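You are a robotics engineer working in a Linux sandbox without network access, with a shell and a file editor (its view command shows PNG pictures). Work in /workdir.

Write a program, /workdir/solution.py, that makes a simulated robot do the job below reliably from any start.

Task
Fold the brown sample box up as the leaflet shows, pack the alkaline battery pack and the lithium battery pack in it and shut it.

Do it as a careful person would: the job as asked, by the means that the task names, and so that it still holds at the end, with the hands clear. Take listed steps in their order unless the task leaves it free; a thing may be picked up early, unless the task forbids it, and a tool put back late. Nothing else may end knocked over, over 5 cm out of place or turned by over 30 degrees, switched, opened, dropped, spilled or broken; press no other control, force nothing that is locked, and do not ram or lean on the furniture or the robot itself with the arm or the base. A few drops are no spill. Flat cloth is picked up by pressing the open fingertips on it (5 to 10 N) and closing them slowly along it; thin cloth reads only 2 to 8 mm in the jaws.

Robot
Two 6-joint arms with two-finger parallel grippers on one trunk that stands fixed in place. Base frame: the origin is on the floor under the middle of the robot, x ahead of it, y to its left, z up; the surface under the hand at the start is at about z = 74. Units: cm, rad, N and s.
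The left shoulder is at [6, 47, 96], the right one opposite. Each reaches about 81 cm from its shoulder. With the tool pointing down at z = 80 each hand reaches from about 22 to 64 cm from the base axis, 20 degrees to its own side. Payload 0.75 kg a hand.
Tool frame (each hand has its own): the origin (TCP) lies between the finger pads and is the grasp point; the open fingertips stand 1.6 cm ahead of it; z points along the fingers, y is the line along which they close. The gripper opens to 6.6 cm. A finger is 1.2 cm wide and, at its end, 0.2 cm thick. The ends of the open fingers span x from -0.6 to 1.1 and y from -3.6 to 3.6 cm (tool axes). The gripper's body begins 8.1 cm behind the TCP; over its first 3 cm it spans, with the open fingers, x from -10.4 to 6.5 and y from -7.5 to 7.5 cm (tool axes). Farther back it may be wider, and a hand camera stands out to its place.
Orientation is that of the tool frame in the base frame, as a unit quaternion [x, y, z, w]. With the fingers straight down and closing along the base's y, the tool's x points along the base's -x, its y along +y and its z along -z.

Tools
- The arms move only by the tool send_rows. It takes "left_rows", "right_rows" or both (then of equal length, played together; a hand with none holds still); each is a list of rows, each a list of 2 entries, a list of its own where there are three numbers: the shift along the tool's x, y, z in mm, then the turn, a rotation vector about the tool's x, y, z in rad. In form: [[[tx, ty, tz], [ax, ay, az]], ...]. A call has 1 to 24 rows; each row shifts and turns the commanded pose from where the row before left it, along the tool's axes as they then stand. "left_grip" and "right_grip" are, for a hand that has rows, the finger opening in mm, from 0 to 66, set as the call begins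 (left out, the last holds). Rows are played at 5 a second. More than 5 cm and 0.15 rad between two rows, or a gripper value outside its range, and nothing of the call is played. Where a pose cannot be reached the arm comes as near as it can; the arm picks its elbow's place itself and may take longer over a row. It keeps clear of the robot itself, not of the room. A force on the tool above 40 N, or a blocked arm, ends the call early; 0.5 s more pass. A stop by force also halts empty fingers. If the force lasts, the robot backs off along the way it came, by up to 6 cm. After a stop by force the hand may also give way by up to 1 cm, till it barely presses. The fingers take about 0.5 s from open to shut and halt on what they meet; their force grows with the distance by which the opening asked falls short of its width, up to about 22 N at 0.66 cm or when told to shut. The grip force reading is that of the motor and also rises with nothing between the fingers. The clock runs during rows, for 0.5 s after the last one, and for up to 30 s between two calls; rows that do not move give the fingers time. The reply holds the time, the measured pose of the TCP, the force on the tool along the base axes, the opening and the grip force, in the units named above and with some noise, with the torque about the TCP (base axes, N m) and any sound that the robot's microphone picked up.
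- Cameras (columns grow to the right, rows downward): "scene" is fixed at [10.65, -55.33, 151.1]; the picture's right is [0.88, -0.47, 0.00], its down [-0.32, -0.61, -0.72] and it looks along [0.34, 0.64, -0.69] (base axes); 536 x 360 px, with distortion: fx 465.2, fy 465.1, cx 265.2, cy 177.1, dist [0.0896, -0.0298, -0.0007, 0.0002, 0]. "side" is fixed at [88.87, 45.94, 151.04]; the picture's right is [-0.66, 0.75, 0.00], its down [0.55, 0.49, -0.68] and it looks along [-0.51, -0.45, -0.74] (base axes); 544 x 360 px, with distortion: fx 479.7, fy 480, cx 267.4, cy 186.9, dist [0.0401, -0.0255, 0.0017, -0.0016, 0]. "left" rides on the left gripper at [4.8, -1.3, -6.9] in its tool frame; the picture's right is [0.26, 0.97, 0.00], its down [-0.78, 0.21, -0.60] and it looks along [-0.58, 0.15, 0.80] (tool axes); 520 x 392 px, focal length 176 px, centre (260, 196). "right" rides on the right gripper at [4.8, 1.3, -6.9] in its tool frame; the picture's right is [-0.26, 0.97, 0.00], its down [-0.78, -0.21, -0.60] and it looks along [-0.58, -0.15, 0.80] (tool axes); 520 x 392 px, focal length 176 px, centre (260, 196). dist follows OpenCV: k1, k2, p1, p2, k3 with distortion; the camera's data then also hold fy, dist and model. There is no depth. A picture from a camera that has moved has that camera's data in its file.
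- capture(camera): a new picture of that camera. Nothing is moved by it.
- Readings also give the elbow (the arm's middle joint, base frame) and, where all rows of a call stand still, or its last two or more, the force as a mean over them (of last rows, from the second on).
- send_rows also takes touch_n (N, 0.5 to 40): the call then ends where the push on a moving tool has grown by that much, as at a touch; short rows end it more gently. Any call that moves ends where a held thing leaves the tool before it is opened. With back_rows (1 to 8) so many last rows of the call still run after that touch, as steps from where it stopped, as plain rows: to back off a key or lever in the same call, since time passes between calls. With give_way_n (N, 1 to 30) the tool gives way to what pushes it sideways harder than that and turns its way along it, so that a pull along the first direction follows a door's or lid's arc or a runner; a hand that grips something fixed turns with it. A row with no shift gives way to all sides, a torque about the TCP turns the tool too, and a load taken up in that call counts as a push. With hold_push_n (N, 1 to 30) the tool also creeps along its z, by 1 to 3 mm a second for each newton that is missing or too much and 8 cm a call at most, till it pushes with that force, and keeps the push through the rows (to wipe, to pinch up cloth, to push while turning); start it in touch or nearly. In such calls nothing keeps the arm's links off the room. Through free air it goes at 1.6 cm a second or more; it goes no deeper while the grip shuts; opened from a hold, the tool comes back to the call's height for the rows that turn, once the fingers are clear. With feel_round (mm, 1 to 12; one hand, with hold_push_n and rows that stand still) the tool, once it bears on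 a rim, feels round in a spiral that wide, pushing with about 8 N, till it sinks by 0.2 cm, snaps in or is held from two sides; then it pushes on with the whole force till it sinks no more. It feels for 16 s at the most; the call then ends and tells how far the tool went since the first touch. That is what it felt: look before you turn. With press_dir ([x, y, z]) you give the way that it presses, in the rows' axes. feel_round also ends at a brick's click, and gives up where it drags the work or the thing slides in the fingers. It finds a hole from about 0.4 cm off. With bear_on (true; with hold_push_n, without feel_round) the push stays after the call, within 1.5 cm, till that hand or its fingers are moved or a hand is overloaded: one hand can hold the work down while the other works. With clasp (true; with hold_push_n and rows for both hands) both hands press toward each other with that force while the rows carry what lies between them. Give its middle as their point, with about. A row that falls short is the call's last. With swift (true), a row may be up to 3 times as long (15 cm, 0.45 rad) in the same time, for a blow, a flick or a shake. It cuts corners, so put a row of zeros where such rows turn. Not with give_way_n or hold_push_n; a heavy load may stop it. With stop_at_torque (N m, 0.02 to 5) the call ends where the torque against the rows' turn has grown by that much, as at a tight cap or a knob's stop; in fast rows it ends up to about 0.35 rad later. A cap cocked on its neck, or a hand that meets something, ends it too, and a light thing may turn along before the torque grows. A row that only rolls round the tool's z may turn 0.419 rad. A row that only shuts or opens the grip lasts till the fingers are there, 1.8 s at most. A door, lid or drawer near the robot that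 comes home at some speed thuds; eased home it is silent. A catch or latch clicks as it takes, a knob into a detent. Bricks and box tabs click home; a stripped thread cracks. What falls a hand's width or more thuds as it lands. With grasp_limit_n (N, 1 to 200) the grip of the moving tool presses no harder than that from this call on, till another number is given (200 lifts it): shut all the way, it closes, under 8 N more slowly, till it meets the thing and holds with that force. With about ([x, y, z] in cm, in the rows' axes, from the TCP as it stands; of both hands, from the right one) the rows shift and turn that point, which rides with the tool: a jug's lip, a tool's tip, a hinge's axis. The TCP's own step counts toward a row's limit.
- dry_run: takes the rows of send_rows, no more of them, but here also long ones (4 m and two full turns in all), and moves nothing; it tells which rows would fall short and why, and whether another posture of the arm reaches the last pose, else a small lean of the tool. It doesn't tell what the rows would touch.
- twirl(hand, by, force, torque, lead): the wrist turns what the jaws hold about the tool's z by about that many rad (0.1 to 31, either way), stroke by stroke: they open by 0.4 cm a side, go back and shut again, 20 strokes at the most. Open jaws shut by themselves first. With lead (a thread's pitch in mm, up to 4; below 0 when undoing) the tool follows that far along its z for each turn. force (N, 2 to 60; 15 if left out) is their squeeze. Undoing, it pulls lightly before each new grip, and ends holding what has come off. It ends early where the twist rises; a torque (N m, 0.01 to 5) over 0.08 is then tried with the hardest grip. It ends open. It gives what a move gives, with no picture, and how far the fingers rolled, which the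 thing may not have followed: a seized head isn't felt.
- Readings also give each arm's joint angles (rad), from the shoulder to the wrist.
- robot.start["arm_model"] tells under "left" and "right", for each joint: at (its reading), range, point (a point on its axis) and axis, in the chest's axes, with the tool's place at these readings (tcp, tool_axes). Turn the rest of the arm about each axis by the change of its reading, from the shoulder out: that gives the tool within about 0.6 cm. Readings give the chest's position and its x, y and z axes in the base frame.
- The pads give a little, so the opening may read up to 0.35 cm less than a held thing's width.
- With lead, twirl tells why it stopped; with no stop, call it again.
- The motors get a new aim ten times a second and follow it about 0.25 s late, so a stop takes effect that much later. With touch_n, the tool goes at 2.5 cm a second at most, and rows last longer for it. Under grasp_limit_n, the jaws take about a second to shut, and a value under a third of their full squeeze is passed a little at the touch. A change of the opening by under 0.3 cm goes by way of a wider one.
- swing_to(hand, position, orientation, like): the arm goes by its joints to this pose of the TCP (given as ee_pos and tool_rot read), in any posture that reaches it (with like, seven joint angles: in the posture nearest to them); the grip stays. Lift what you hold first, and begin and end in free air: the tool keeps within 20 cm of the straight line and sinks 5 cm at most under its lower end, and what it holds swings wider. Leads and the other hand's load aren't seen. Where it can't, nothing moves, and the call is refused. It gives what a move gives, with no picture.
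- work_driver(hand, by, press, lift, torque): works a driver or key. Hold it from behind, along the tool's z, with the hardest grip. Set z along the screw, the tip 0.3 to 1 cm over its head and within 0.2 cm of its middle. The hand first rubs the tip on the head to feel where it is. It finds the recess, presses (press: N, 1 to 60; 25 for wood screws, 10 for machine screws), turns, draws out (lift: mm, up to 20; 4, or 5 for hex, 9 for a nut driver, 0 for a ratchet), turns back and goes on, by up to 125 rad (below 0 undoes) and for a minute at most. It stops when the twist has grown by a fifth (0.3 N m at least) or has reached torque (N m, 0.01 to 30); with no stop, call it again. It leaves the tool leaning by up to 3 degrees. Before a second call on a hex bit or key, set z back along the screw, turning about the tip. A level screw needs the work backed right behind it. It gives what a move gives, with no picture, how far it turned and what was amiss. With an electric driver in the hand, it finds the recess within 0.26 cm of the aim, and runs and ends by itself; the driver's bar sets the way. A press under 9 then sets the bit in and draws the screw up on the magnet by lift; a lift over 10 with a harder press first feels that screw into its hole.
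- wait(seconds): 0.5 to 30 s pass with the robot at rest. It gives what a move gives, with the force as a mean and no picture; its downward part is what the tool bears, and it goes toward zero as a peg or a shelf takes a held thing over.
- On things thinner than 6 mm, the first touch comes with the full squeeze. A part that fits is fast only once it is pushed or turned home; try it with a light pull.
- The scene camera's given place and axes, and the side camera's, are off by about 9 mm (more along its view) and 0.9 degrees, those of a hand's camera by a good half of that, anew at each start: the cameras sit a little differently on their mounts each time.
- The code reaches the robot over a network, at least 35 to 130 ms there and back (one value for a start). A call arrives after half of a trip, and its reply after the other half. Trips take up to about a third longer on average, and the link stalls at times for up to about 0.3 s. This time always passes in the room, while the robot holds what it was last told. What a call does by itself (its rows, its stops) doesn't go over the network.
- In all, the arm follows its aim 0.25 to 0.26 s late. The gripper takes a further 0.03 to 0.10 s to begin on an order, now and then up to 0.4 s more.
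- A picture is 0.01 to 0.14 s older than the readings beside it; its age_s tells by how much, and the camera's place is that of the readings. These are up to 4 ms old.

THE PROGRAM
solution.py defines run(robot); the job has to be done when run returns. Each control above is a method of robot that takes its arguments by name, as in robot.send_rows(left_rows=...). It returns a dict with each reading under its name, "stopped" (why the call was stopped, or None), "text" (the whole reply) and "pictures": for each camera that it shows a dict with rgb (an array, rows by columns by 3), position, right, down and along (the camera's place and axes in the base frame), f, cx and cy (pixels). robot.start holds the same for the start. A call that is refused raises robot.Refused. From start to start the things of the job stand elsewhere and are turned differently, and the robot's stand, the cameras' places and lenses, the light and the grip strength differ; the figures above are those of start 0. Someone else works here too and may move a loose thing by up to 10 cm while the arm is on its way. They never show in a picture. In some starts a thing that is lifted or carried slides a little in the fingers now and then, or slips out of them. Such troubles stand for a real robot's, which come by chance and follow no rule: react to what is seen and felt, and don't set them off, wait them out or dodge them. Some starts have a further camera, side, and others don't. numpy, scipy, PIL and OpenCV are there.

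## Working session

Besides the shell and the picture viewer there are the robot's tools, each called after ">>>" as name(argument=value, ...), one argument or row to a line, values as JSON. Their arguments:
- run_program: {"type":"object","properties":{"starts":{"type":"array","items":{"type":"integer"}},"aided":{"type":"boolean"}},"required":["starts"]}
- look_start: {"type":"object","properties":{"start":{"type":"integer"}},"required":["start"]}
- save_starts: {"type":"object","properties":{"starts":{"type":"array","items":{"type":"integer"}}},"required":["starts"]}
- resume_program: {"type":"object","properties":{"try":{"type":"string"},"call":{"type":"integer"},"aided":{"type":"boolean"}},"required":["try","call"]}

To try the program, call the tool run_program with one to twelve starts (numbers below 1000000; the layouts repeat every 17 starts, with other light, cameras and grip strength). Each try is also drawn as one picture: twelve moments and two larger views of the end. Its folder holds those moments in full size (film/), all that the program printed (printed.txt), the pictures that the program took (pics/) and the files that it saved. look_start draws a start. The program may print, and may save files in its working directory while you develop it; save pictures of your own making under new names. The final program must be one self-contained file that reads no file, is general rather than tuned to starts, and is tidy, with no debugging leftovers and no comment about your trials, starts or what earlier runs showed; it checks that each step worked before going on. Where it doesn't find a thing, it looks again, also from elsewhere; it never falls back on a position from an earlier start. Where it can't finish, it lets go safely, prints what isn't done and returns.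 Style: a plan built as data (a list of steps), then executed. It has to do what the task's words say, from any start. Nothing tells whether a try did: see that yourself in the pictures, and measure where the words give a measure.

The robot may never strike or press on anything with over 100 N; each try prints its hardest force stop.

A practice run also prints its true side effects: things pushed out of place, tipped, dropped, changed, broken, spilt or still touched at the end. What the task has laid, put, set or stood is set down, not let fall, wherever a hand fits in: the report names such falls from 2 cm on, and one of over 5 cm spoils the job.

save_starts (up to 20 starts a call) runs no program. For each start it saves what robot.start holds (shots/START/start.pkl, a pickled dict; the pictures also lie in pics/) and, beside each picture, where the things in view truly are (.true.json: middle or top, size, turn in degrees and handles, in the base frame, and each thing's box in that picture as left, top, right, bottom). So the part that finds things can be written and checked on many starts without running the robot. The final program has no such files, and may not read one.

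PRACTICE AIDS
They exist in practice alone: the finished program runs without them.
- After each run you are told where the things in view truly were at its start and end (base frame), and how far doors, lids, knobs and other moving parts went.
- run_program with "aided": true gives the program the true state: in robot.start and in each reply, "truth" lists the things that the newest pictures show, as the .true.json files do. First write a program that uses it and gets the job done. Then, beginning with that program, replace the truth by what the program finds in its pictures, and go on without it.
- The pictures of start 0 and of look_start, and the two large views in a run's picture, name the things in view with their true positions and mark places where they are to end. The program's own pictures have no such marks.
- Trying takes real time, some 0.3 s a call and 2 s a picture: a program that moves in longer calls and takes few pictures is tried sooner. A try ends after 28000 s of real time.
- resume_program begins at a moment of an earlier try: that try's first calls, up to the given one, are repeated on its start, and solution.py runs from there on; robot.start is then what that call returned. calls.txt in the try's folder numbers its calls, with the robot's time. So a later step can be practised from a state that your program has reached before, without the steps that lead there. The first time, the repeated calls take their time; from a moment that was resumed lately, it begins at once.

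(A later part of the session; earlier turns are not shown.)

```bash
cd /workdir/dev; ls; wc -l [a-z]_*.py rec.py xlib.py; cat a_geom.py b_arm.py
```

```text
a_geom.py
an8.py
an9.py
b_arm.py
build.sh
c_world.py
clear.py
d_fit.py
devlib.py
e_move.py
fr.py
g_hands.py
h_steps.py
i_packs.py
j_plan.py
l2.sh
lg.sh
m1.py
m2.py
mkmark.py
mock.py
mont.py
o1.py
o2.py
o3.py
old
rec.py
st.sh
sub.py
t1.py
t2.py
t3.py
t4.py
t5.py
t6.py
t7.py
x10.py
x11.py
x12.py
x8.py
xlib.py
  147 a_geom.py
   53 b_arm.py
  193 c_world.py
  312 d_fit.py
  179 e_move.py
  205 g_hands.py
  397 h_steps.py
  198 i_packs.py
  128 j_plan.py
   50 rec.py
   71 xlib.py
 1933 total
"""Fold the sample box, pack both battery packs in it and shut it.

Lengths are in cm, hinge angles in degrees. The box frame has its origin on the
table under the middle of the box's floor, y toward the lid and z up.
"""
import re

import cv2
import numpy as np
from scipy.ndimage import gaussian_filter, map_coordinates
from scipy.optimize import least_squares
from scipy.spatial.transform import Rotation

HANDS = ("left", "right")
TABLE_Z = 74.0
EX, EY, EZ = np.eye(3)


class Failed(Exception):
    """A step could not be done."""


# ---------------------------------------------------------------- geometry

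def unit(v):
    v = np.asarray(v, float)
    return v / np.linalg.norm(v)


def skew(v):
    return np.array([[0, -v[2], v[1]], [v[2], 0, -v[0]], [-v[1], v[0], 0]])


def turn(rotvec):
    """Rotation matrix of a rotation vector."""
    k = skew(rotvec)
    a = np.linalg.norm(rotvec)
    if a < 1e-9:
        return np.eye(3) + k
    return np.eye(3) + np.sin(a) / a * k + (1 - np.cos(a)) / a ** 2 * k @ k


def rotvec_of(rot):
    return Rotation.from_matrix(rot).as_rotvec()


def pose(position=(0, 0, 0), rot=np.eye(3)):
    t = np.eye(4)
    t[:3, :3], t[:3, 3] = rot, position
    return t


def inverse(t):
    return pose(-t[:3, :3].T @ t[:3, 3], t[:3, :3].T)


def apply(t, points):
    return np.asarray(points, float) @ t[:3, :3].T + t[:3, 3]


def about(point, rotvec):
    """The turn by rotvec about an axis through point."""
    rot = turn(rotvec)
    return pose(point - rot @ point, rot)


def nudge(six):
    return pose(six[:3], turn(six[3:]))


def gap(a, b):
    """Shift and turn that lead from pose a to pose b, along the outer axes."""
    return np.r_[b[:3, 3] - a[:3, 3], rotvec_of(b[:3, :3] @ a[:3, :3].T)]


def blend(a, b, share):
    d = gap(a, b) * share
    return pose(a[:3, 3] + d[:3], turn(d[3:]) @ a[:3, :3])


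def sind(degrees):
    return np.sin(np.radians(degrees))


def cosd(degrees):
    return np.cos(np.radians(degrees))


# ---------------------------------------------------------------- the blank

CARD = 0.25
SIDE_X, END_Y, EAR_Y, WALL = 8.15, 7.65, 7.38, 3.7
TOP_Y, INNER_Y, LID_Y, FLAP_Y, WING_X = -11.35, -12.05, 11.35, 25.6, 7.8


def both_halves(half):
    return half + [(-x, y) for x, y in reversed(half)]


def blank_panels():
    """name -> (parent, point on the hinge, hinge axis, outline when flat)."""
    panels = {
        "floor": (None, (0, 0), EX, both_halves([(SIDE_X, -END_Y), (SIDE_X, END_Y)])),
        "front": ("floor", (0, -END_Y), -EX, both_halves([(8.28, TOP_Y), (8.28, -END_Y)])),
        "top": ("front", (0, TOP_Y), -EX, both_halves([(7.88, INNER_Y), (7.93, TOP_Y)])),
        "inner": ("top", (0, INNER_Y), -EX, both_halves(
            [(2.75, -15.42), (2.9, -15.7), (6.1, -15.7), (6.25, -15.42), (7.63, -15.42), (7.88, INNER_Y)])),
        "back": ("floor", (0, END_Y), EX, both_halves([(8.25, END_Y), (8.25, LID_Y)])),
        "lid": ("back", (0, LID_Y), EX, both_halves([(WING_X, LID_Y), (WING_X, FLAP_Y)])),
        "flap": ("lid", (0, FLAP_Y), EX, both_halves([(7.33, FLAP_Y), (6.1, 28.5)])),
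    }
    ear = [(8.47, EAR_Y), (11.73, EAR_Y), (11.73, 9.95), (10.72, 11.85), (8.47, 11.85)]
    wing = [(WING_X, 12.05), (8.4, 12.15), (9.2, 12.7), (10.1, 13.75), (10.7, 15.0),
            (10.7, 23.85), (WING_X, 25.0)]
    for s in (1, -1):
        side = [(SIDE_X, -EAR_Y), (11.9, -EAR_Y), (11.9, EAR_Y), (SIDE_X, EAR_Y)]
        panels["side", s] = ("floor", (s * SIDE_X, 0), -s * EY, [(s * x, y) for x, y in side])
        panels["wing", s] = ("lid", (s * WING_X, 0), -s * EY, [(s * x, y) for x, y in wing])
        for e in (1, -1):
            panels["ear", s, e] = (("side", s), (0, e * EAR_Y), e * EX, [(s * x, e * y) for x, y in ear])
    return panels


PANELS = blank_panels()
NAMES = list(PANELS)
HINGES = NAMES[1:]
SLOTS = [[(s * x, y) for x, y in ((2.68, -7.13), (6.33, -7.13), (6.33, -6.65), (2.68, -6.65))] for s in (1, -1)]


def hinge_point(name):
    return np.array([*PANELS[name][1], CARD / 2])


def panel_poses(angles):
    """Where each panel is carried from its flat place, in the box frame."""
    poses = {"floor": np.eye(4)}
    for name in HINGES:
        parent, _, axis, _ = PANELS[name]
        poses[name] = poses[parent] @ about(hinge_point(name), np.radians(angles.get(name, 0)) * axis)
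    return poses


def lineage(name):
    """The hinges between the floor and this panel."""
    return [] if name == "floor" else lineage(PANELS[name][0]) + [name]


# ---------------------------------------------------------------- the arms

JOINTS = [0, 1, 3, 4, 5, 6]
TIP_X, TIP_Z, TIP_HALF = 0.39, 1.6, 0.5


class Chain:
    """Kinematics of one arm, as its motors read."""

    def __init__(self, start, hand):
        model = start["arm_model"][hand]
        chest = pose(start["chest position"], Rotation.from_matrix(np.transpose(start["chest axes"])).as_matrix())
        self.at = np.array(model["at"])[JOINTS]
        self.low, self.high = np.array(model["range"])[JOINTS].T
        self.points = apply(chest, np.array(model["point"])[JOINTS])
        self.axes = np.array([unit(a) for a in np.array(model["axis"])[JOINTS]]) @ chest[:3, :3].T
        self.tool = chest @ pose(model["tcp"], Rotation.from_matrix(np.transpose(model["tool_axes"])).as_matrix())

    def links(self, q):
        """The tool's pose, and each joint's place and axis."""
        t, points, axes = np.eye(4), [], []
        for point, axis, angle in zip(self.points, self.axes, q - self.at):
            points.append(apply(t, point))
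            axes.append(t[:3, :3] @ axis)
            t = t @ about(point, axis * angle)
        return t @ self.tool, np.array(points), np.array(axes)

    def forward(self, q):
        return self.links(q)[0]

    def weight_levers(self, q):
        """How hard the arm's own weight bears on each joint; about 1 at the shoulder at full reach."""
        tool, points, axes = self.links(q)
        middles = (points[1] + points[2]) / 2, (points[2] + points[4]) / 2, (points[4] + tool[:3, 3]) / 2
        levers = np.zeros(6)
        for middle, last in zip(middles, (1, 2, 5)):
            levers[:last + 1] += (np.cross(middle - points, -EZ) * axes).sum(1)[:last + 1] / 120
        return levers

    def solve(self, target, q):
        """Joint angles near q for a tool pose, and by how much they miss it."""
        scale = np.array([1, 1, 1, 20, 20, 20])
        for _ in range(60):
            tool, points, axes = self.links(q)
            miss = gap(tool, target) * scale
            if np.linalg.norm(miss) < 0.005:
                break
            jac = np.hstack([np.cross(axes, tool[:3, 3] - points), 20 * axes]).T
            step = np.linalg.solve(jac.T @ jac + 0.5 * np.eye(6), jac.T @ miss)
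            q = np.clip(q + step * min(1, 0.3 / np.abs(step).max()), self.low + 0.06, self.high - 0.06)
        return q, np.linalg.norm(miss)
```

```bash
cd /workdir/dev; cat e_move.py g_hands.py
```

```text
# ---------------------------------------------------------------- moving

STIFFNESS = np.array([150, 265, 230, 40, 50, 30]) * 100.0    # N cm / rad
FRICTION = np.radians([0.2, 0.35, 0.58, 0.3, 0.33, 0.3])
LOADED_FRICTION = np.radians([0, 1.0, 0, 0, 0, 0])
DROOP = np.radians([0, 1.4, 0.9, 0, 0, 0])


class Aim:
    """A pose that a tool is to truly reach, at so many cm a row, pressing with a force (N, base axes)."""

    def __init__(self, tool, pace=3.0, press=(0, 0, 0), by_joints=False):
        self.tool, self.pace, self.press, self.by_joints = tool, pace, np.array(press, float), by_joints


class Arm:
    """Turns aims into rows, leading each joint by the angle that its friction holds it back."""

    def __init__(self, world, hand, q):
        self.world, self.hand, self.chain = world, hand, world.chains[hand]
        self.lag = np.zeros((2, 6))
        self.restart(q, self.chain.forward(q))

    def restart(self, q, command):
        self.q, self.command, self.way, self.press = q, command, np.zeros(6), np.zeros(3)

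    def lead(self, q, way, press):
        levers = self.chain.weight_levers(q)
        tool, points, axes = self.chain.links(q)
        torque = np.cross(axes, apply(tool, [TIP_X, 0, TIP_Z]) - points) @ press
        learnt = (self.lag[0] * (1 - way) + self.lag[1] * (1 + way)) / 2
        return way * (FRICTION + LOADED_FRICTION * np.abs(levers)) - DROOP * levers + learnt + torque / STIFFNESS

    def posture(self, tool):
        """The readings for a tool pose, with the elbow up and the wrist bent down, and the miss."""
        heading = np.arctan2(*(tool[:2, 3] - self.chain.points[0, :2])[::-1])
        roll = (heading - np.arctan2(*-tool[1::-1, 0]) + np.pi) % (2 * np.pi) - np.pi
        sign = self.chain.axes[0, 2]
        guess = np.array([sign * heading, 0.3, 1.2, 0, 1.4, sign * np.clip(roll, -2.6, 2.6)])
        return self.world.readings_for(self.hand, tool, guess)

    def at_ease(self, tool):
        """Whether the arm reaches a pose with room to spare."""
        q, miss = self.posture(tool)
        points = self.chain.links(q)[1]
        return (miss < 0.1 and np.linalg.norm(points[4] - points[1]) < 58.8 and abs(q[4]) > 0.3
                and min((q - self.chain.low).min(), (self.chain.high - q).min()) > 0.15)

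    def stations(self, aims, q):
        """The joint readings and force for each row along the aims."""
        here, press, out = self.world.tool(self.hand, q), self.press, []
        for aim in aims:
            d = gap(here, aim.tool)
            if aim.by_joints:
                goal, miss = self.posture(aim.tool)
                if miss > 0.3:
                    raise Failed(f"the {self.hand} hand cannot reach {np.round(aim.tool[:3, 3], 1)}")
                count = int(max(np.linalg.norm(d[:3]) / aim.pace, np.abs(goal - q).max() / 0.125)) + 1
                out += [(p, aim.press) for p in np.linspace(q, goal, count + 1)[1:]]
                here, press, q = aim.tool, aim.press, goal
                continue
            count = int(np.ceil(max(np.linalg.norm(d[:3]) / aim.pace, np.linalg.norm(d[3:]) / min(0.11, 0.1 * aim.pace),
                                    np.linalg.norm(aim.press - press) / 4, 0.5)))
            for share in np.arange(1, count + 1) / count:
                q, miss = self.world.readings_for(self.hand, blend(here, aim.tool, share), q)
                if miss > 0.3:
                    raise Failed(f"the {self.hand} hand cannot reach {np.round(aim.tool[:3, 3], 1)}")
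                out.append((q, press + share * (aim.press - press)))
            here, press = aim.tool, aim.press
        return out

    def commands(self, stations, q):
        """The commanded poses that bring the arm from readings q through the stations."""
        out, way = [], self.way
        for target, press in stations:
            way = np.clip(way + (target - q) / 0.001, -1, 1)
            q = target
            out.append((self.chain.forward(q + self.lead(q, way, press)), q, way, press))
        return out

    def learn(self, before, q):
        """Take in how far the joints that just ran freely have fallen short."""
        ran = (np.abs(self.way) == 1) & ((q - before) * self.way > 0.004)
        short = np.clip(self.q - q, -0.01, 0.01) * ran
        self.lag += 0.5 * short * np.array([self.way < 0, self.way > 0])


def row_between(a, b):
    step = inverse(a) @ b
    return [(10 * step[:3, 3]).tolist(), rotvec_of(step[:3, :3]).tolist()]


class Rig:
    """The robot, driven by true poses."""

    def __init__(self, robot):
        self.robot, self.carrying, self.clicks = robot, False, 0
        self.world = World(robot.start)
        self.read(robot.start)
        self.arms = {hand: Arm(self.world, hand, self.joints[hand]) for hand in HANDS}

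    def read(self, reply):
        self.reply = reply
        self.clicks += str(reply.get("heard")).count("click")
        self.joints = {hand: np.array(reply[hand + "_joint angles"])[JOINTS] for hand in HANDS}
        self.widths = {hand: reply[hand + "_gripper_width"] for hand in HANDS}

    def tool(self, hand):
        return self.world.tool(hand, self.joints[hand])

    def measured(self, hand):
        return pose(self.reply[hand + "_ee_pos"], Rotation.from_quat(self.reply[hand + "_tool_rot"]).as_matrix())

    def wait(self, seconds):
        self.read(self.robot.wait(seconds=seconds))

    def view(self, camera):
        return View(camera, self.robot.capture(camera=camera)["pictures"][camera], self.joints, self.widths)

    def swing(self, hand, target):
        """Go through free air by the joints; afterwards the commanded pose is known."""
        arm = self.arms[hand]
        q, _ = arm.posture(target)
        command = arm.chain.forward(q)
        try:
            self.read(self.robot.swing_to(hand=hand, position=command[:3, 3].tolist(),
                                          orientation=Rotation.from_matrix(command[:3, :3]).as_quat().tolist(),
                                          like=np.insert(q, 2, 0).tolist()))
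        except self.robot.Refused:
            return
        arm.restart(q, command)

    def move(self, aims, grips=None, free=False, **options):
        """Play {hand: [Aim, ...]} together; grips gives {hand: opening in cm}."""
        plans = {hand: arm.commands(arm.stations(aims[hand], self.joints[hand]), self.joints[hand]) if hand in aims
                 else [(arm.command, arm.q, arm.way, arm.press)] for hand, arm in self.arms.items()}
        rows = [{hand: plan[min(i, len(plan) - 1)] for hand, plan in plans.items()}
                for i in range(max(len(plan) for plan in plans.values()))]
        options.update({hand + "_grip": 10 * width for hand, width in (grips or {}).items()})
        while rows:
            before, rows = self.joints, self.shortened(rows)
            hands = [hand for hand in HANDS if hand in aims or not np.allclose(rows[-1][hand][0], self.arms[hand].command)]
            rows = rows[self.play(hands, rows[:24], options):]
            for hand in aims if free else ():
                self.arms[hand].learn(before[hand], self.joints[hand])

    def shortened(self, rows):
        """The same rows, with those that are too long cut up."""
        last, out = {hand: arm.command for hand, arm in self.arms.items()}, []
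        for row in rows:
            steps = [gap(last[hand], state[0]) for hand, state in row.items()]
            count = int(max(max(np.linalg.norm(d[:3]) / 4.8, np.linalg.norm(d[3:]) / 0.145) for d in steps)) + 1
            for share in np.arange(1, count + 1) / count:
                out.append({hand: (blend(last[hand], state[0], share), *state[1:]) for hand, state in row.items()})
            last = {hand: state[0] for hand, state in row.items()}
        return out

    def play(self, hands, rows, options):
        """Send rows and tell how many were done. Card that slides out between the fingers only interrupts them."""
        call = dict(options)
        for hand in hands:
            commands = [self.arms[hand].command] + [row[hand][0] for row in rows]
            call[hand + "_rows"] = [row_between(a, b) for a, b in zip(commands, commands[1:])]
        try:
            self.read(self.robot.send_rows(**call))
        except self.robot.Refused as refusal:
            raise Failed(f"a move was refused: {refusal}") from None
        for hand in hands:
            arm = self.arms[hand]
            arm.command, arm.q, arm.way, arm.press = rows[-1][hand]
        trouble = self.reply["stopped"] or ("out of reach" in self.reply["text"] and "out of reach")
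        if not trouble:
            return len(rows)
        for hand in HANDS if self.reply["stopped"] else hands:
            self.arms[hand].restart(self.joints[hand], self.measured(hand))
        row = re.search(r"row (\d+).*left the tool", trouble)
        if row is None or self.carrying:
            raise Failed(f"a move was stopped: {trouble}")
        return min(int(row[1]), len(rows)) - 1
# ---------------------------------------------------------------- working at the box

PAD_X, PAD_HALF = 0.15, 0.75
HOLD, CREASE_TORQUE = 18.0, 27.0
NONE = np.zeros(3)


def tilt(lean):
    return turn(np.radians(np.cross(EZ, lean)))


class Stance:
    """How a hand stands: the side that its camera is on, the degrees by which it leans back from the camera
    and over to a side, its opening, and the side of the finger whose tip is meant."""

    def __init__(self, camera, back=0.0, over=NONE, width=0.0, finger=NONE):
        x = unit(camera)
        self.rot = tilt(over) @ tilt(-back * x) @ np.column_stack([x, np.cross(x, EZ), -EZ])
        self.width = width
        self.tip = np.array([PAD_X, np.sign(self.rot[:, 1] @ finger) * width / 2, TIP_Z])

    def tool_at(self, point):
        return pose(point + PAD_HALF * abs(self.rot[2, 0]) * EZ - self.rot @ self.tip, self.rot)

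    def point_of(self, tool):
        return apply(tool, self.tip) - PAD_HALF * abs(tool[2, 0]) * EZ


def pointing(tip, ahead, camera):
    """The tool pose with the fingertips' middle at tip, the fingers pointing ahead and the camera to that side."""
    z = unit(ahead)
    y = unit(np.cross(z, camera))
    rot = np.column_stack([np.cross(y, z), y, z])
    return pose(tip - rot @ [PAD_X, 0, TIP_Z], rot)


class Lever:
    """A flat stretch of card that turns about one hinge, cut across at a place along that hinge.

    With a length below zero it is the stretch on the floor's side of the hinge."""

    def __init__(self, hinge, length, station=0.0):
        axis = PANELS[hinge][2]
        self.hinge, self.length, self.out = hinge, abs(length), np.sign(length) * np.cross(EZ, axis)
        self.pivot = hinge_point(hinge) + station * np.abs(axis)

    def ray(self, angle):
        return cosd(angle) * self.out + sind(angle) * EZ

    def edge(self, angle):
        return self.pivot + self.length * self.ray(angle)


class Hands:
    """The two hands' moves and looks in the box frame. The bow hand works at the front wall, the stern hand at the lid."""

    def __init__(self, rig):
        self.rig, self.world = rig, rig.world
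        self.holding = {}

    def share_out(self):
        """Give each hand the end of the box that lies on its side."""
        self.bow, self.stern = HANDS if np.cos(self.world.part("box")[5]) < 0 else HANDS[::-1]
        self.near = EX if self.bow == "left" else -EX
        self.inward = {self.bow: EY, self.stern: -EY}

    def other(self, hand):
        return HANDS[hand == "left"]

    def all_views(self):
        return [self.rig.view(camera) for camera in (*self.world.fixed, *HANDS)]

    def take_in(self, views, outcomes=({},), doubt=1.0):
        """Keep the outcome, given as {hinge: angle}, that fits the views best. Tells whether they show the box."""
        def suppose(outcome):
            self.world.box_may_have_moved(0.4 * doubt, 0.02 * doubt)
            self.world.hinges_may_have_turned(doubt)
            for hinge, angle in outcome.items():
                self.world.expect(hinge, angle, 9.0)

        _, share, state = max((weigh(self.world, views, lambda outcome=outcome: suppose(outcome)) for outcome in outcomes),
                              key=lambda result: result[0])
        if share > 0.55:
            self.world.x, self.world.cov = state
        return share > 0.55

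    def look(self, hand):
        """Bring the box's place up to date from a hand's camera, or else from all cameras."""
        if not self.take_in([self.rig.view(hand)]) and not self.take_in(self.all_views()[::-1], doubt=2.5):
            raise Failed("the box is not where it was")

    def check(self, hand, y, expected, height=10.0):
        """Stand aside and see whether the hinges have turned as expected, part of the way or not at all."""
        close = self.rig.view(hand)
        self.stand_aside(hand, y, height)
        now = self.world.angles()
        outcomes = [{hinge: now[hinge] + share * (angle - now[hinge]) for hinge, angle in expected.items()}
                    for share in (1, 0.5, 0)]
        if not self.take_in([self.rig.view(hand), self.rig.view(self.other(hand)), close], outcomes, 2.0):
            raise Failed("the box is not where it was")

    def aim_at(self, tool, pace=3.0, press=NONE, by_joints=False):
        box = self.world.box()
        return Aim(box @ tool, pace, box[:3, :3] @ press, by_joints)

    def aim(self, stance, point, pace=3.0, press=NONE, by_joints=False):
        return self.aim_at(stance.tool_at(np.array(point, float)), pace, press, by_joints)

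    def touch(self, hand, point, pace=3.0, press=NONE, by_joints=False):
        """An aim for the shut fingertips at a point in the base frame, leaning as far as the reach needs."""
        inward = (self.world.chains[hand].points[0] - point) * [1, 1, 0]
        lean = np.clip(2.8 * (np.linalg.norm(inward) - 53), 0, 42)
        return Aim(Stance(inward, -lean).tool_at(point), pace, press, by_joints)

    def where(self, hand, stance):
        return stance.point_of(inverse(self.world.box()) @ self.rig.tool(hand))

    def follow(self, hand, *aims, width=None, free=False):
        self.rig.move({hand: aims}, None if width is None else {hand: width}, free=free)

    def rise(self, hand, height):
        """Aims that take the push off a hand where it is and lift its fingertips to a height."""
        tool = self.rig.tool(hand)
        now = apply(tool, [PAD_X, 0, TIP_Z])[2] - TABLE_Z
        self.holding.pop(hand, None)
        if now > height - 0.5:
            return []
        clear = pose(max(4.5 - now, 0) * EZ) @ tool
        return [Aim(tool, 1.0), Aim(clear, 2.0), Aim(clear @ pose((height - max(now, 4.5)) / tool[2, 2] * EZ))]

    def come(self, hand, stance, point, height=9.0):
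        """Bring a hand over the walls to a point in free air."""
        point = np.array(point, float)
        above = point + stance.rot[:, 2] * max(height - point[2], 0) / stance.rot[2, 2]
        self.follow(hand, *self.rise(hand, height), self.aim(stance, above, 4.0, by_joints=True), free=False)
        self.follow(hand, self.aim(stance, point), width=stance.width, free=True)

    def stand_aside(self, hand, y, height=10.0):
        stance = Stance(self.inward[hand], 25, width=self.rig.widths[hand])
        if abs(y) - np.sign(y) * self.where(hand, stance)[1] > 1.0 or hand in self.holding:
            self.come(hand, stance, (0, y, height), height)

    def hold(self, hand, x, y, width=6.0, back=25.0, surface=CARD):
        """Pin the card to the table with the open fingertips."""
        if hand in self.holding and tuple(self.holding[hand][1][:2]) == (x, y):
            return
        stance, point = Stance(self.inward[hand], back, width=width), np.array([x, y, surface])
        self.come(hand, stance, (x, y, max(5, surface + 2.5)))
        self.look(hand)
        self.follow(hand, self.aim(stance, point + 0.8 * EZ, 2.0), self.aim(stance, point, 0.5),
                    self.aim(stance, point, 0.5, -HOLD * EZ))
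        self.holding[hand] = stance, point

    def bench(self, distance):
        """The pose in which the box is worked: across the robot and that far ahead of it."""
        return pose((distance, 2 * self.near[0], TABLE_Z), turn(np.pi * EZ * (self.bow == "left")))

    def slide(self, hand, distance):
        """Draw the box along the table with the hand that holds it, till it lies square and that far ahead."""
        box, tool = self.world.box(), self.rig.tool(hand)
        miss = gap(box, self.bench(distance)) * [1, 1, 0, 0, 0, 1]
        miss *= np.abs(miss) > [1.0, 2.5, 0, 0, 0, 0.08]
        if miss.any():
            goal = pose(miss[:3]) @ about(box[:3, 3], miss[3:]) @ tool
            drag = 4 * miss[:3] / max(np.linalg.norm(miss[:3]), 1)
            self.follow(hand, Aim(tool, 1.0, -10 * EZ), Aim(goal, 1.0, drag - 10 * EZ), Aim(goal, 1.0, -HOLD * EZ))
            self.world.x[self.world.index["box"]] += miss
            self.world.box_may_have_moved(0.7, 0.04)

    def braced(self, hand, *aims):
        """Follow aims while the other hand holds against half of their hardest push."""
        brace = self.aim(*self.holding[self.other(hand)])
        brace.press = -0.5 * max((aim.press * [1, 1, 0] for aim in aims), key=np.linalg.norm) - HOLD * EZ
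        self.rig.move({hand: aims, self.other(hand): [brace]})

    def stroke(self, hand, stance, lever, start, top, pushes, dwell):
        """Set a finger's pad against a panel's edge, carry the edge up its arc, hold it there and let it back.

        pushes tells, as (angle, N), how hard the pad bears on the edge; at first only friction lifts it."""
        def push(angle):
            return np.interp(angle, *zip(*pushes))

        self.come(hand, stance, lever.edge(start) + lever.out + 4.5 * EZ)
        self.look(hand)
        reach = np.interp(start, (0, 90), (0.8, 1.3))
        depth = min(lever.edge(start)[2], 1.2)
        touch = lever.edge(start) - depth * EZ
        low = -5 * EZ if depth < 0.6 else NONE
        self.follow(hand, self.aim(stance, touch + reach * lever.out + EZ, 2.0),
                    self.aim(stance, touch + reach * lever.out, 0.5, low))
        self.braced(hand, *[self.aim(stance, touch, 0.4, share * low - push(start) * lever.out) for share in (1, 0.3, 0.3)])

        def station(angle, bearing):
            across = np.interp(angle - start, (0, 15), (0, CREASE_TORQUE * np.interp(angle, (40, 90, 130, 145), (1, 0.6, 0.6, 1.7))))
            press = across / lever.length * lever.ray(angle + 90) - push(angle) * lever.ray(angle)
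            tip = lever.edge(angle) - min(depth, lever.length / 4) * lever.ray(max(angle, 80))
            pace = lever.length * np.interp(angle - start, (2, 10, 60), (0.012, 0.04, 0.12 if depth < 0.6 else 0.16))
            return self.aim(stance, tip, pace if bearing else 2 * pace, press * bearing)

        count = int((top - start) / 8) + 2
        self.braced(hand, *[station(a, 1) for a in np.linspace(start + 2, top, count)])
        self.rig.wait(dwell)
        rest = 0.35 * (top - 10)
        self.braced(hand, *[station(a, 0) for a in np.linspace(top - 5, rest, count // 3 + 2)],
                    self.aim(stance, lever.edge(rest) + 1.5 * lever.out), self.aim(stance, lever.edge(rest) + 1.5 * lever.out + 4 * EZ))
```

```bash
cd /workdir/dev; cat h_steps.py
```

```text
# ---------------------------------------------------------------- folding

ROLL = ("front", "top", "inner")
NEAR, FAR, FRONT, BACK = 1, -1, -1, 1
SIDE_WIDTH, LID_LENGTH = 3.75, FLAP_Y - LID_Y
BENCH = 38.0    # this far ahead of the robot both hands reach all round the box


def rolled(angle):
    """The way that a panel of the front wall's roll points when it has turned by this angle in all."""
    return sind(angle) * EZ - cosd(angle) * EY


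def on_roll(angles, along):
    """The point on the inner wall's middle line that lies so far beyond its crease."""
    front, top, inner = np.cumsum(angles)
    return hinge_point("front") + WALL * rolled(front) + (TOP_Y - INNER_Y) * rolled(top) + along * rolled(inner)


def on_lid(back, lid, along, flap=0.0, down=0.0):
    """A point on the lid's outer face, so far from its hinge, or from there so far down the flap."""
    poses = panel_poses({"back": back, "lid": lid, "flap": flap})
    return apply(poses["flap" if down else "lid"], (0, LID_Y + along + down, 0))


class Folding(Hands):
    """The steps at the card. Each makes one attempt and then looks what has come of it."""

    attempt, filled = 0, False

    def measure_room(self):
        """The blank as it lies shows where the table is free: how far ahead its near and far side are worked."""
        ahead = apply(self.world.box(), EDGE_POINTS)[:, 0]
        self.room = {NEAR: np.clip(ahead.min() + 13, BENCH, 41.5), FAR: np.clip(ahead.max() - 14, 35.3, BENCH)}

    def named(self, part, s, *end):
        """The hinge of a part that the box has on its near and on its far side."""
        return (part, s * int(self.near[0]), *end)

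    def angle(self, hinge):
        return self.world.angles()[hinge]

    def varied(self, *values):
        return values[self.attempt % len(values)]

    def stands(self, least, *parts):
        """Whether these parts together have turned far enough; after each attempt a little less will do."""
        total = sum(self.angle(part if part in PANELS and isinstance(part, str) else self.named(*part)) for part in parts)
        return total >= least * (1 - 0.025 * self.attempt)

    def lies_at_bench(self):
        miss = gap(self.world.box(), self.bench(self.room[FAR]))
        return np.linalg.norm(miss[:2]) < 1.8 and abs(miss[5]) < 0.06

    def bring(self):
        """Draw the box to its place with a fingertip of each hand."""
        goal, down = self.bench(self.room[FAR]), -10 * EZ
        spots = {hand: min((np.array([x, y, CARD]) for x in (0, -5, 5)),
                           key=lambda spot: max(abs(apply(self.world.box(), spot)[0] - BENCH), 6))
                 for hand, y in ((self.bow, -10 if self.angle("front") < 10 else -1), (self.stern, 19))}
        for hand in sorted(HANDS, key=lambda hand: hand not in self.holding):
            self.follow(hand, *self.rise(hand, 9),
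                        self.touch(hand, apply(self.world.box(), spots[hand] + 8 * EZ), 4.0, by_joints=True), width=0)
            self.look(hand)
        start = self.world.box()
        self.rig.move({hand: [self.touch(hand, apply(start, spot + EZ), 2.0), self.touch(hand, apply(start, spot), 0.5),
                              self.touch(hand, apply(start, spot), 0.5, down)] for hand, spot in spots.items()})
        miss = gap(start, goal)
        count = int(np.linalg.norm(miss[:2]) + 25 * abs(miss[5])) // 2 + 2
        stages = [blend(start, goal, share) for share in np.arange(1, count + 1) / count]
        self.rig.move({hand: [self.touch(hand, apply(stage, spot), 5.0, down + 4 * unit(apply(goal, spot) - apply(start, spot)))
                              for stage in stages] for hand, spot in spots.items()})
        self.rig.move({hand: self.rise(hand, 9) for hand in HANDS})
        self.world.place_box(*goal[:2, 3], rotvec_of(goal[:3, :3])[2], 1.0, 0.05)
        self.look(self.bow)
        self.look(self.stern)

    def pin(self, hand, y, room=BENCH):
        """Hold the floor down and draw the box to where the other hand has room."""
        self.hold(hand, 0, y, width=4.5, surface=CARD + PACK[2] * self.filled)
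        self.slide(hand, room)

    def loosen(self, s):
        """Pin a side and tilt the rest up from it: with that leverage friction is enough."""
        side = self.named("side", s)
        lever = Lever(side, -2 * SIDE_X - SIDE_WIDTH)
        self.stand_aside(self.bow, -14)
        if s == FAR and self.world.box()[0, 3] < BENCH - 0.7:
            self.pin(self.stern, 5.0, max(BENCH - 0.4, self.world.box()[0, 3] + 1.1))
        self.hold(self.stern, (SIDE_X + 0.95) * side[1], 0, width=0)
        self.stroke(self.bow, Stance(-EY, -28, 7 * lever.out, 5.0, lever.out), lever, 0, 48, [(0, self.varied(10, 13, 8, 13))], 3)
        self.follow(self.stern, *self.rise(self.stern, 9))
        self.check(self.bow, -14, {side: 20})

    def stand_up(self, s):
        """Overfold a side, so that its crease takes a set, and let it spring back upright."""
        side = self.named("side", s)
        lever, top = Lever(side, SIDE_WIDTH, -3.2), 148 - 2 * s + self.varied(0, 5, 10, 10)
        self.stand_aside(self.bow, -14)
        self.pin(self.stern, 2.5, self.room[s])
        self.stroke(self.bow, Stance(-EY, -25, 10 * lever.out, 4.5, lever.out), lever, self.angle(side), top, [(30, 9), (60, 0)], 5)
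        self.check(self.bow, -14, {side: 87, **{self.named("ear", s, e): -12 for e in (FRONT, BACK)}})

    def turn_ear(self, s, e):
        """Push an ear round, low down so that its side does not tip in."""
        ear, side, out = self.named("ear", s, e), self.named("side", s), s * self.near
        hand = self.bow if e == FRONT else self.stern
        stance = Stance(e * EY, -25, 7 * out, 4.5, out)

        def ray(angle):
            return cosd(angle) * e * EY - sind(angle) * out

        def tip(angle, height=0.75):
            return (SIDE_X + 0.1) * out + e * EAR_Y * EY + height * EZ + 3.3 * ray(angle - 4 - 10 * abs(sind(angle)))

        self.stand_aside(hand, 14 * e)
        self.pin(self.other(hand), -2.5 * e, self.room[s])
        start, top = self.angle(ear), self.varied(140, 145, 150, 150)
        self.come(hand, stance, tip(start - 30, 6))
        self.look(hand)
        self.follow(hand, self.aim(stance, tip(start - 30), 1.5),
                    *[self.aim(stance, tip(a), 0.7, 2 * ray(a + 90)) for a in np.arange(top, start, -15)[::-1]])
        self.rig.wait(5)
        self.follow(hand, *[self.aim(stance, tip(a)) for a in (top - 20, 100, 70)], self.aim(stance, tip(60, 7), 2.0))
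        self.check(hand, 14 * e, {ear: 88, side: 78})

    def square_side(self, s):
        """Turning the ears leaves a side leaning out; push it upright again."""
        lever = Lever(self.named("side", s), SIDE_WIDTH, -3.2)
        stance, reach = Stance(-EY, -25, 10 * lever.out, 4.5, lever.out), 0.1 - 0.2 * self.attempt
        self.stand_aside(self.bow, -14)
        self.pin(self.stern, 2.5)
        self.come(self.bow, stance, lever.pivot + 2.5 * lever.out + 5.5 * EZ)
        self.look(self.bow)
        path = (2.2, 2.7, 2.0, 0), (reach, 2.7, 0.6, 2), (reach, 2.7, 0.6, 2), (1.6, 2.7, 0.8, 0), (1.6, 6.5, 2.0, 0)
        self.follow(self.bow, *[self.aim(stance, lever.pivot + out * lever.out + up * EZ, pace, -push * lever.out)
                                for out, up, pace, push in path])
        self.check(self.bow, -14, {lever.hinge: 86})

    def raise_front(self):
        """Lift the front wall by the end of the roll: first off the table, then upright."""
        lever, start = Lever("front", 7.77), self.angle("front")
        self.stand_aside(self.bow, -14)
        self.hold(self.stern, 0, 4.0, width=4.0, back=30)
        self.slide(self.stern, BENCH)
        if start < 10:
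            pushes = [(8, self.varied(12, 9, 14)), (25, 4)]
            self.stroke(self.bow, Stance(self.near, 0, 10 * lever.out, 4.5, lever.out), lever, 0, 50, pushes, 3)
        else:
            self.stroke(self.bow, Stance(self.near, 0, 20 * lever.out, 4.5, lever.out), lever, start, 92, [(30, 4), (60, 0)], 5)
        self.check(self.bow, -14, {"front": 20 if start < 10 else 45, "top": 0, "inner": 0})

    def front_raised(self):
        return self.stands(38, "front") or self.angle("top") > 30

    def roll_angles(self):
        return np.array([self.angle(hinge) for hinge in ROLL])

    def crimp_top(self):
        """Grip the inner wall and bend the roll's top at the fingertips, so that rolling will not load the ears."""
        hand, start, goal = self.bow, self.roll_angles(), np.array([18, 92 + 5 * self.attempt, 7])

        def grip(angles, back=0.0, force=0.0, pace=1.0):
            return self.aim(Stance(self.near, 0, (max(sum(angles), 60) - 90) * EY), on_roll(angles, back - 0.5), pace,
                            -force * rolled(angles[0] + 90))

        self.hold(self.stern, 0, 5.5, width=4.0, back=35)
        self.come(hand, Stance(self.near, 0, (max(sum(start), 60) - 90) * EY, 3.6), on_roll(start, 5.5))
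        self.look(hand)
        self.follow(hand, grip(start))
        self.follow(hand, *[grip(start)] * 4, width=0)
        self.braced(hand, grip(0.7 * start + 0.3 * goal, force=3.5), grip(goal, force=5))
        self.rig.wait(5)
        rest = np.array([22, 0.63 * (goal[1] - 10), 0])
        self.braced(hand, grip(rest))
        self.follow(hand, *[grip(rest)] * 3, grip(rest, 6.0, pace=2.0), width=3.4)
        self.check(hand, -14, {"front": 28, "top": 55, "inner": 0})

    def set_front(self):
        """Crimping has drawn the front wall down; fold it up again."""
        lever = Lever("front", 4.0)
        self.stand_aside(self.bow, -14)
        self.hold(self.stern, 0, 5.5, width=4.0, back=35)
        self.stroke(self.bow, Stance(self.near, 0, 15 * lever.out, 6.0, lever.out), lever, self.angle("front"),
                    self.varied(84, 89, 94), [(30, 7), (60, 0)], 5)
        self.check(self.bow, -14, {"front": 50})

    def lock_front(self):
        """One finger rolls the inner wall over while the other backs the front wall; then they squeeze its tabs home."""
        hand, start, clicks = self.bow, self.roll_angles(), self.rig.clicks
        rolling, away = Stance(self.near, 0, -42 * EY, 3.1, EY), -rolled(sum(start) + 90)
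        first = on_roll(start, 2.4) + 0.15 * away

        def astride(lean, outer, width, z, down, inward, pace=0.4):
            return self.aim(Stance(self.near, 0, -lean * EY, width, -EY), (0, outer, z), pace, inward * EY - down * EZ)

        self.hold(self.stern, 0, 5.5, width=4.0, back=35)
        self.come(hand, rolling, first + 1.8 * away + 2 * EZ, 11)
        self.look(hand)
        self.braced(hand, self.aim(rolling, first + 1.5 * away), self.aim(rolling, first, 0.6),
                    astride(42, -9.0, 3.1, 2.85, 1, 4, 0.6))
        self.braced(hand, astride(42, -8.3, 3.1, 2.8, 1, 4))
        self.braced(hand, astride(25, -8.25, 3.1, 2.9, 5, 2, 0.6))
        self.braced(hand, astride(10, -8.15, 3.1, 2.6, 9, 1, 0.6))
        self.braced(hand, astride(0, -8.1, 3.1, 1.9, 10, 1, 0.6))
        self.follow(hand, *[astride(0, -7.6, 2.2, 1.2, 6, 0)] * 4, width=2.2)
        for _ in range(3):
            for width in (1.5, 0):
                self.follow(hand, *[astride(0, -7.6, width, 1.0, 6, 0)] * 4, width=width)
            self.follow(hand, astride(0, -7.3, 0, 0.9, 16, 0))
            self.rig.wait(5)
            if self.rig.clicks > clicks:
                break
        self.follow(hand, Aim(self.rig.tool(hand), 1.0), Aim(pose(0.3 * EZ) @ self.rig.tool(hand), 1.0))
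        self.follow(hand, *[Aim(self.rig.tool(hand))] * 3, width=3.0)
        self.follow(hand, *self.rise(hand, 7))
        for hinge, sprung in zip(ROLL, (52, 55, 62)):
            self.world.expect(hinge, sprung, 5)
        self.check(hand, -14, dict.fromkeys(ROLL, 90))
        if self.front_locked():
            self.press_roll()

    def front_locked(self):
        return self.angle("front") > 78 and sum(self.roll_angles()) > 245

    def press_roll(self):
        """Press the locked roll down square, which seats its tabs."""
        stance = Stance(EY, width=3.0)
        self.come(self.bow, stance, (0, -7.0, 5.5), 6)
        self.look(self.bow)
        self.follow(self.bow, self.aim(stance, (0, -7.0, 4.2), 1.0), self.aim(stance, (0, -7.0, 4.1), 0.5, -25 * EZ))
        self.rig.wait(2)
        self.follow(self.bow, *self.rise(self.bow, 9))
        self.check(self.bow, -14, dict.fromkeys([*ROLL, ("side", 1), ("side", -1)], 90))

    def lid_edge(self):
        return apply(panel_poses(self.world.angles())["flap"], (0, 28.5, CARD / 2))

    def raise_back(self):
        """Pry the lid's end off the table, or if it is, get a finger under it and fold the back wall up with it."""
        self.stand_aside(self.stern, 30)
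        self.pin(self.bow, 2.0)
        height = self.lid_edge()[2]
        if height < 1.8:
            self.stroke(self.stern, Stance(self.near, 0, 10 * EY, 4.5, EY), Lever("back", 20.85), 2.7 * (height - CARD / 2),
                        40, [(0, self.varied(9, 12, 7, 10))], 2)
            self.check(self.stern, 30, {"back": 1, "lid": 9, "flap": 0}, 18)
        else:
            self.swing_back()

    def swing_back(self):
        hand, stance, lever = self.stern, Stance(self.near, 0, 40 * EY, 5.5, EY), Lever("back", 18.2)
        self.come(hand, stance, self.lid_edge() + 2.5 * EY + 3 * EZ)
        self.look(hand)
        _, y, z = self.lid_edge()
        low = max(z - 2.2, 0.3)
        self.follow(hand, self.aim(stance, (0, y + 1.5, low), 1.5), self.aim(stance, (0, y - 1.6, low), 1.0))
        self.braced(hand, *[self.aim(stance, lever.edge(a), 2.0, 1.5 * lever.ray(a + 90))
                            for a in np.linspace(np.degrees(np.arcsin(low / lever.length)) + 5, 100, 10)])
        self.rig.wait(6)
        self.braced(hand, *[self.aim(stance, lever.edge(a)) for a in (80, 60, 40, 22)],
                    self.aim(stance, lever.edge(22) + 4.5 * EY), self.aim(stance, lever.edge(22) + 5 * EY + 9 * EZ))
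        self.check(hand, 30, {"back": 25, "lid": 14, "flap": 0}, 20)

    def lid(self):
        """The lid's place in the box frame, and the ways along it toward the flap and out of its inner face."""
        place = panel_poses(self.world.angles())["lid"]
        return place, place[:3, 1], place[:3, 2]

    def twist_wing(self, s):
        """Grip a wing by its end and roll the hand about its crease, slanting so that the inner finger clears the lid."""
        hand, wing, top = self.stern, self.named("wing", s), self.varied(160, 164, 168, 168)

        def grip(angle, off=0.0, pace=1.0):
            place, along, inner = self.lid()
            ray = cosd(angle) * wing[1] * EX + sind(angle) * inner
            slant = np.interp(angle, (60, 140), (14, 42))
            ahead = -cosd(slant) * along - sind(slant) * ray
            tip = apply(place, (wing[1] * WING_X, 23.0, CARD / 2)) + 2.1 * ray + 0.6 * ahead + off * along
            return self.aim_at(pointing(tip, ahead, s * ray), pace, by_joints=off > 8)

        self.pin(self.bow, 2.0, self.room[s])
        start = self.angle(wing)
        self.follow(hand, *self.rise(hand, 12), grip(start, 10, 3.0))
        self.follow(hand, grip(start, 7.5, 3.0), width=2.6, free=True)
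        self.look(hand)
        self.follow(hand, grip(start, 4, 3.0), grip(start))
        self.follow(hand, *[grip(start)] * 4, width=0)
        self.braced(hand, *[grip(a) for a in np.linspace(start, top - 20, 8)[1:]])
        self.braced(hand, grip(top - 10))
        self.braced(hand, grip(top))
        self.rig.wait(5)
        self.braced(hand, *[grip(a) for a in np.linspace(top, 90, 5)[1:]])
        tool, way = self.rig.tool(hand), self.world.box()[:3, :3] @ self.lid()[1]
        self.follow(hand, *[Aim(tool)] * 3, Aim(pose(4 * way) @ tool, 1.5), Aim(pose(7 * way) @ tool), width=1.8)
        self.check(hand, 30, {wing: 88, "flap": self.angle("flap") - 4}, 20)

    def crimp_flap(self):
        """Grip the flap and bend it over at the fingertips."""
        hand, lever = self.stern, Lever("back", FLAP_Y - END_Y)
        start = self.angle("back") + self.angle("lid")
        slope = max(start + self.angle("flap"), 45)

        def grip(angle, slope, along=0.5, force=0.0):
            return self.aim(Stance(self.near, 0, (90 - slope) * EY), self.flap_crease(angle) + along * lever.ray(slope), 1.5,
                            -force * lever.ray(angle + 90))

        self.pin(self.bow, 2.0)
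        self.come(hand, Stance(self.near, 0, (90 - slope) * EY, 4.5), self.flap_crease(start) + 4.5 * lever.ray(slope - 8), 14)
        self.look(hand)
        self.follow(hand, grip(start, slope))
        self.follow(hand, *[grip(start, slope)] * 4, width=0)
        self.braced(hand, grip(start, slope + 20, force=1.5), grip(18, 135 + 4 * self.attempt, force=1.5))
        self.rig.wait(5)
        self.braced(hand, grip(25, 92))
        self.follow(hand, *[grip(25, 92)] * 3, grip(25, 92, 5.0), width=4)
        self.check(hand, 30, {"flap": 66, "back": 12, "lid": 14}, 20)

    def flap_crease(self, slope):
        """Where the flap's crease is when the back wall has turned so far that the lid slopes by this angle."""
        lid = self.angle("lid")
        return apply(panel_poses({"back": slope - lid, "lid": lid})["lid"], hinge_point("flap"))

    def is_shut(self):
        return self.angle("back") > 78 and abs(self.angle("back") + self.angle("lid") - 181) < 5

    def shut(self):
        if self.lower_lid():
            self.tuck_flap()
        self.let_go()
        self.stand_aside(self.stern, 16, 20)
        for hinge, sprung in (("back", 52), ("lid", 40), ("flap", 68)):
            self.world.expect(hinge, sprung, 5)
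        self.check(self.bow, -14, {"back": 88, "lid": 93, "flap": 85}, 16)

    def lower_lid(self):
        """Get the fingertips under the lid's end and push it over. Tells whether its wings went between the sides."""
        hand, stance = self.stern, Stance(EY, -60, width=4.0)
        self.stand_aside(hand, 30, 20)
        self.hold(self.bow, 0, -7.2, width=4.0, back=38, surface=WALL + CARD)
        self.slide(self.bow, BENCH)
        back, lid = self.angle("back"), self.angle("lid")

        def tip(back, lid):
            slope = back + lid
            return on_lid(back, lid, LID_LENGTH) - 3.2 * rolled(180 - max(slope, 48)) - np.interp(slope, (70, 110), (1.3, 0)) * EZ

        def push(back, lid, pace, force):
            return self.aim(stance, tip(back, lid), pace, force * rolled(90 - back - lid))

        self.come(hand, stance, tip(back, lid) + 6 * EY + 2 * EZ, 12)
        self.follow(hand, self.aim(stance, tip(back, lid) + 4 * EY - 0.7 * EZ), self.aim(stance, tip(back, lid) - 0.7 * EZ, 1.5))
        self.braced(hand, *[push(a, lid, 2.0, 1.5) for a in np.linspace(back, 90, 7)[1:]],
                    *[push(90, a, 2.0, 2) for a in np.linspace(lid, 38, 4)[1:]])
        for angle in (46, 54, 62, 70):
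            self.braced(hand, push(90, angle, 0.7, 3))
            if np.linalg.norm(self.where(hand, stance) - tip(90, angle)) > 1.3:
                return False
        self.rig.wait(4)
        self.world.expect("back", 90, 2)
        self.world.expect("lid", 69, 4)
        return True

    def tuck_flap(self):
        """Cradle the lid's front edge, push the flap in against the other hand and lead it down behind the front wall."""
        hand, backing = self.bow, Stance(EY, -45, width=4.0)
        stance, home = Stance(self.near, 0, -17 * EY, 3.4, -EY), Stance(self.near, 0, -5 * EY, 3.4, EY)

        def cradle(lid, flap, force, pace=0.5, shift=NONE):
            return self.aim(stance, on_lid(90, lid, LID_LENGTH, flap, 1.5) + shift, pace, force * EY - 2 * EZ * (force > 0))

        def behind(gap, force=0.0, pace=0.6):
            return self.aim(backing, (0, END_Y + CARD + gap, 2.8), pace, -force * EY)

        self.follow(hand, self.aim(*self.holding.pop(hand), 1.0), self.aim(Stance(EY, 40, width=4.0), (0, -11, 6), 1.5))
        self.follow(hand, self.aim(stance, (0, -11, 10), by_joints=True), width=3.4, free=True)
        self.look(hand)
        flap = self.angle("flap")
        self.follow(hand, cradle(70, flap, 0, 2.0, 1.5 * EZ - 0.6 * EY), cradle(72, flap, 0))
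        self.follow(self.stern, *self.rise(self.stern, 11), self.aim(backing, (0, 11, 8)), behind(1.6, pace=3.0), behind(0))
        self.rig.move({hand: [cradle(73, 85, 1), cradle(74, 104, 2)], self.stern: [behind(0, 3)]})
        self.follow(hand, cradle(82, 102, 2))
        self.follow(hand, self.aim(home, on_lid(90, 82, 12.7), 0.5, -2 * EZ))
        self.rig.move({hand: [self.aim(home, on_lid(90, 90, 12.7), 0.5, -7 * EZ)], self.stern: [behind(0, 4)]})
        self.rig.wait(5)
        self.follow(hand, *self.rise(hand, 10))
        self.follow(self.stern, behind(3, pace=1.0))

    def let_go(self):
        """Open the fingers a little and back both hands off, first along their fingers and then up."""
        for hand in sorted(HANDS, key=lambda hand: hand in self.holding):
            tool = self.rig.tool(hand)
            if hand not in self.holding and tool[2, 3] < TABLE_Z + 18:
                self.follow(hand, *[Aim(tool)] * 3, Aim(tool @ pose(-5 * EZ), 1.5), width=min(self.rig.widths[hand] + 1.2, 6.6))
            if aims := self.rise(hand, 12):
                self.follow(hand, *aims)
```

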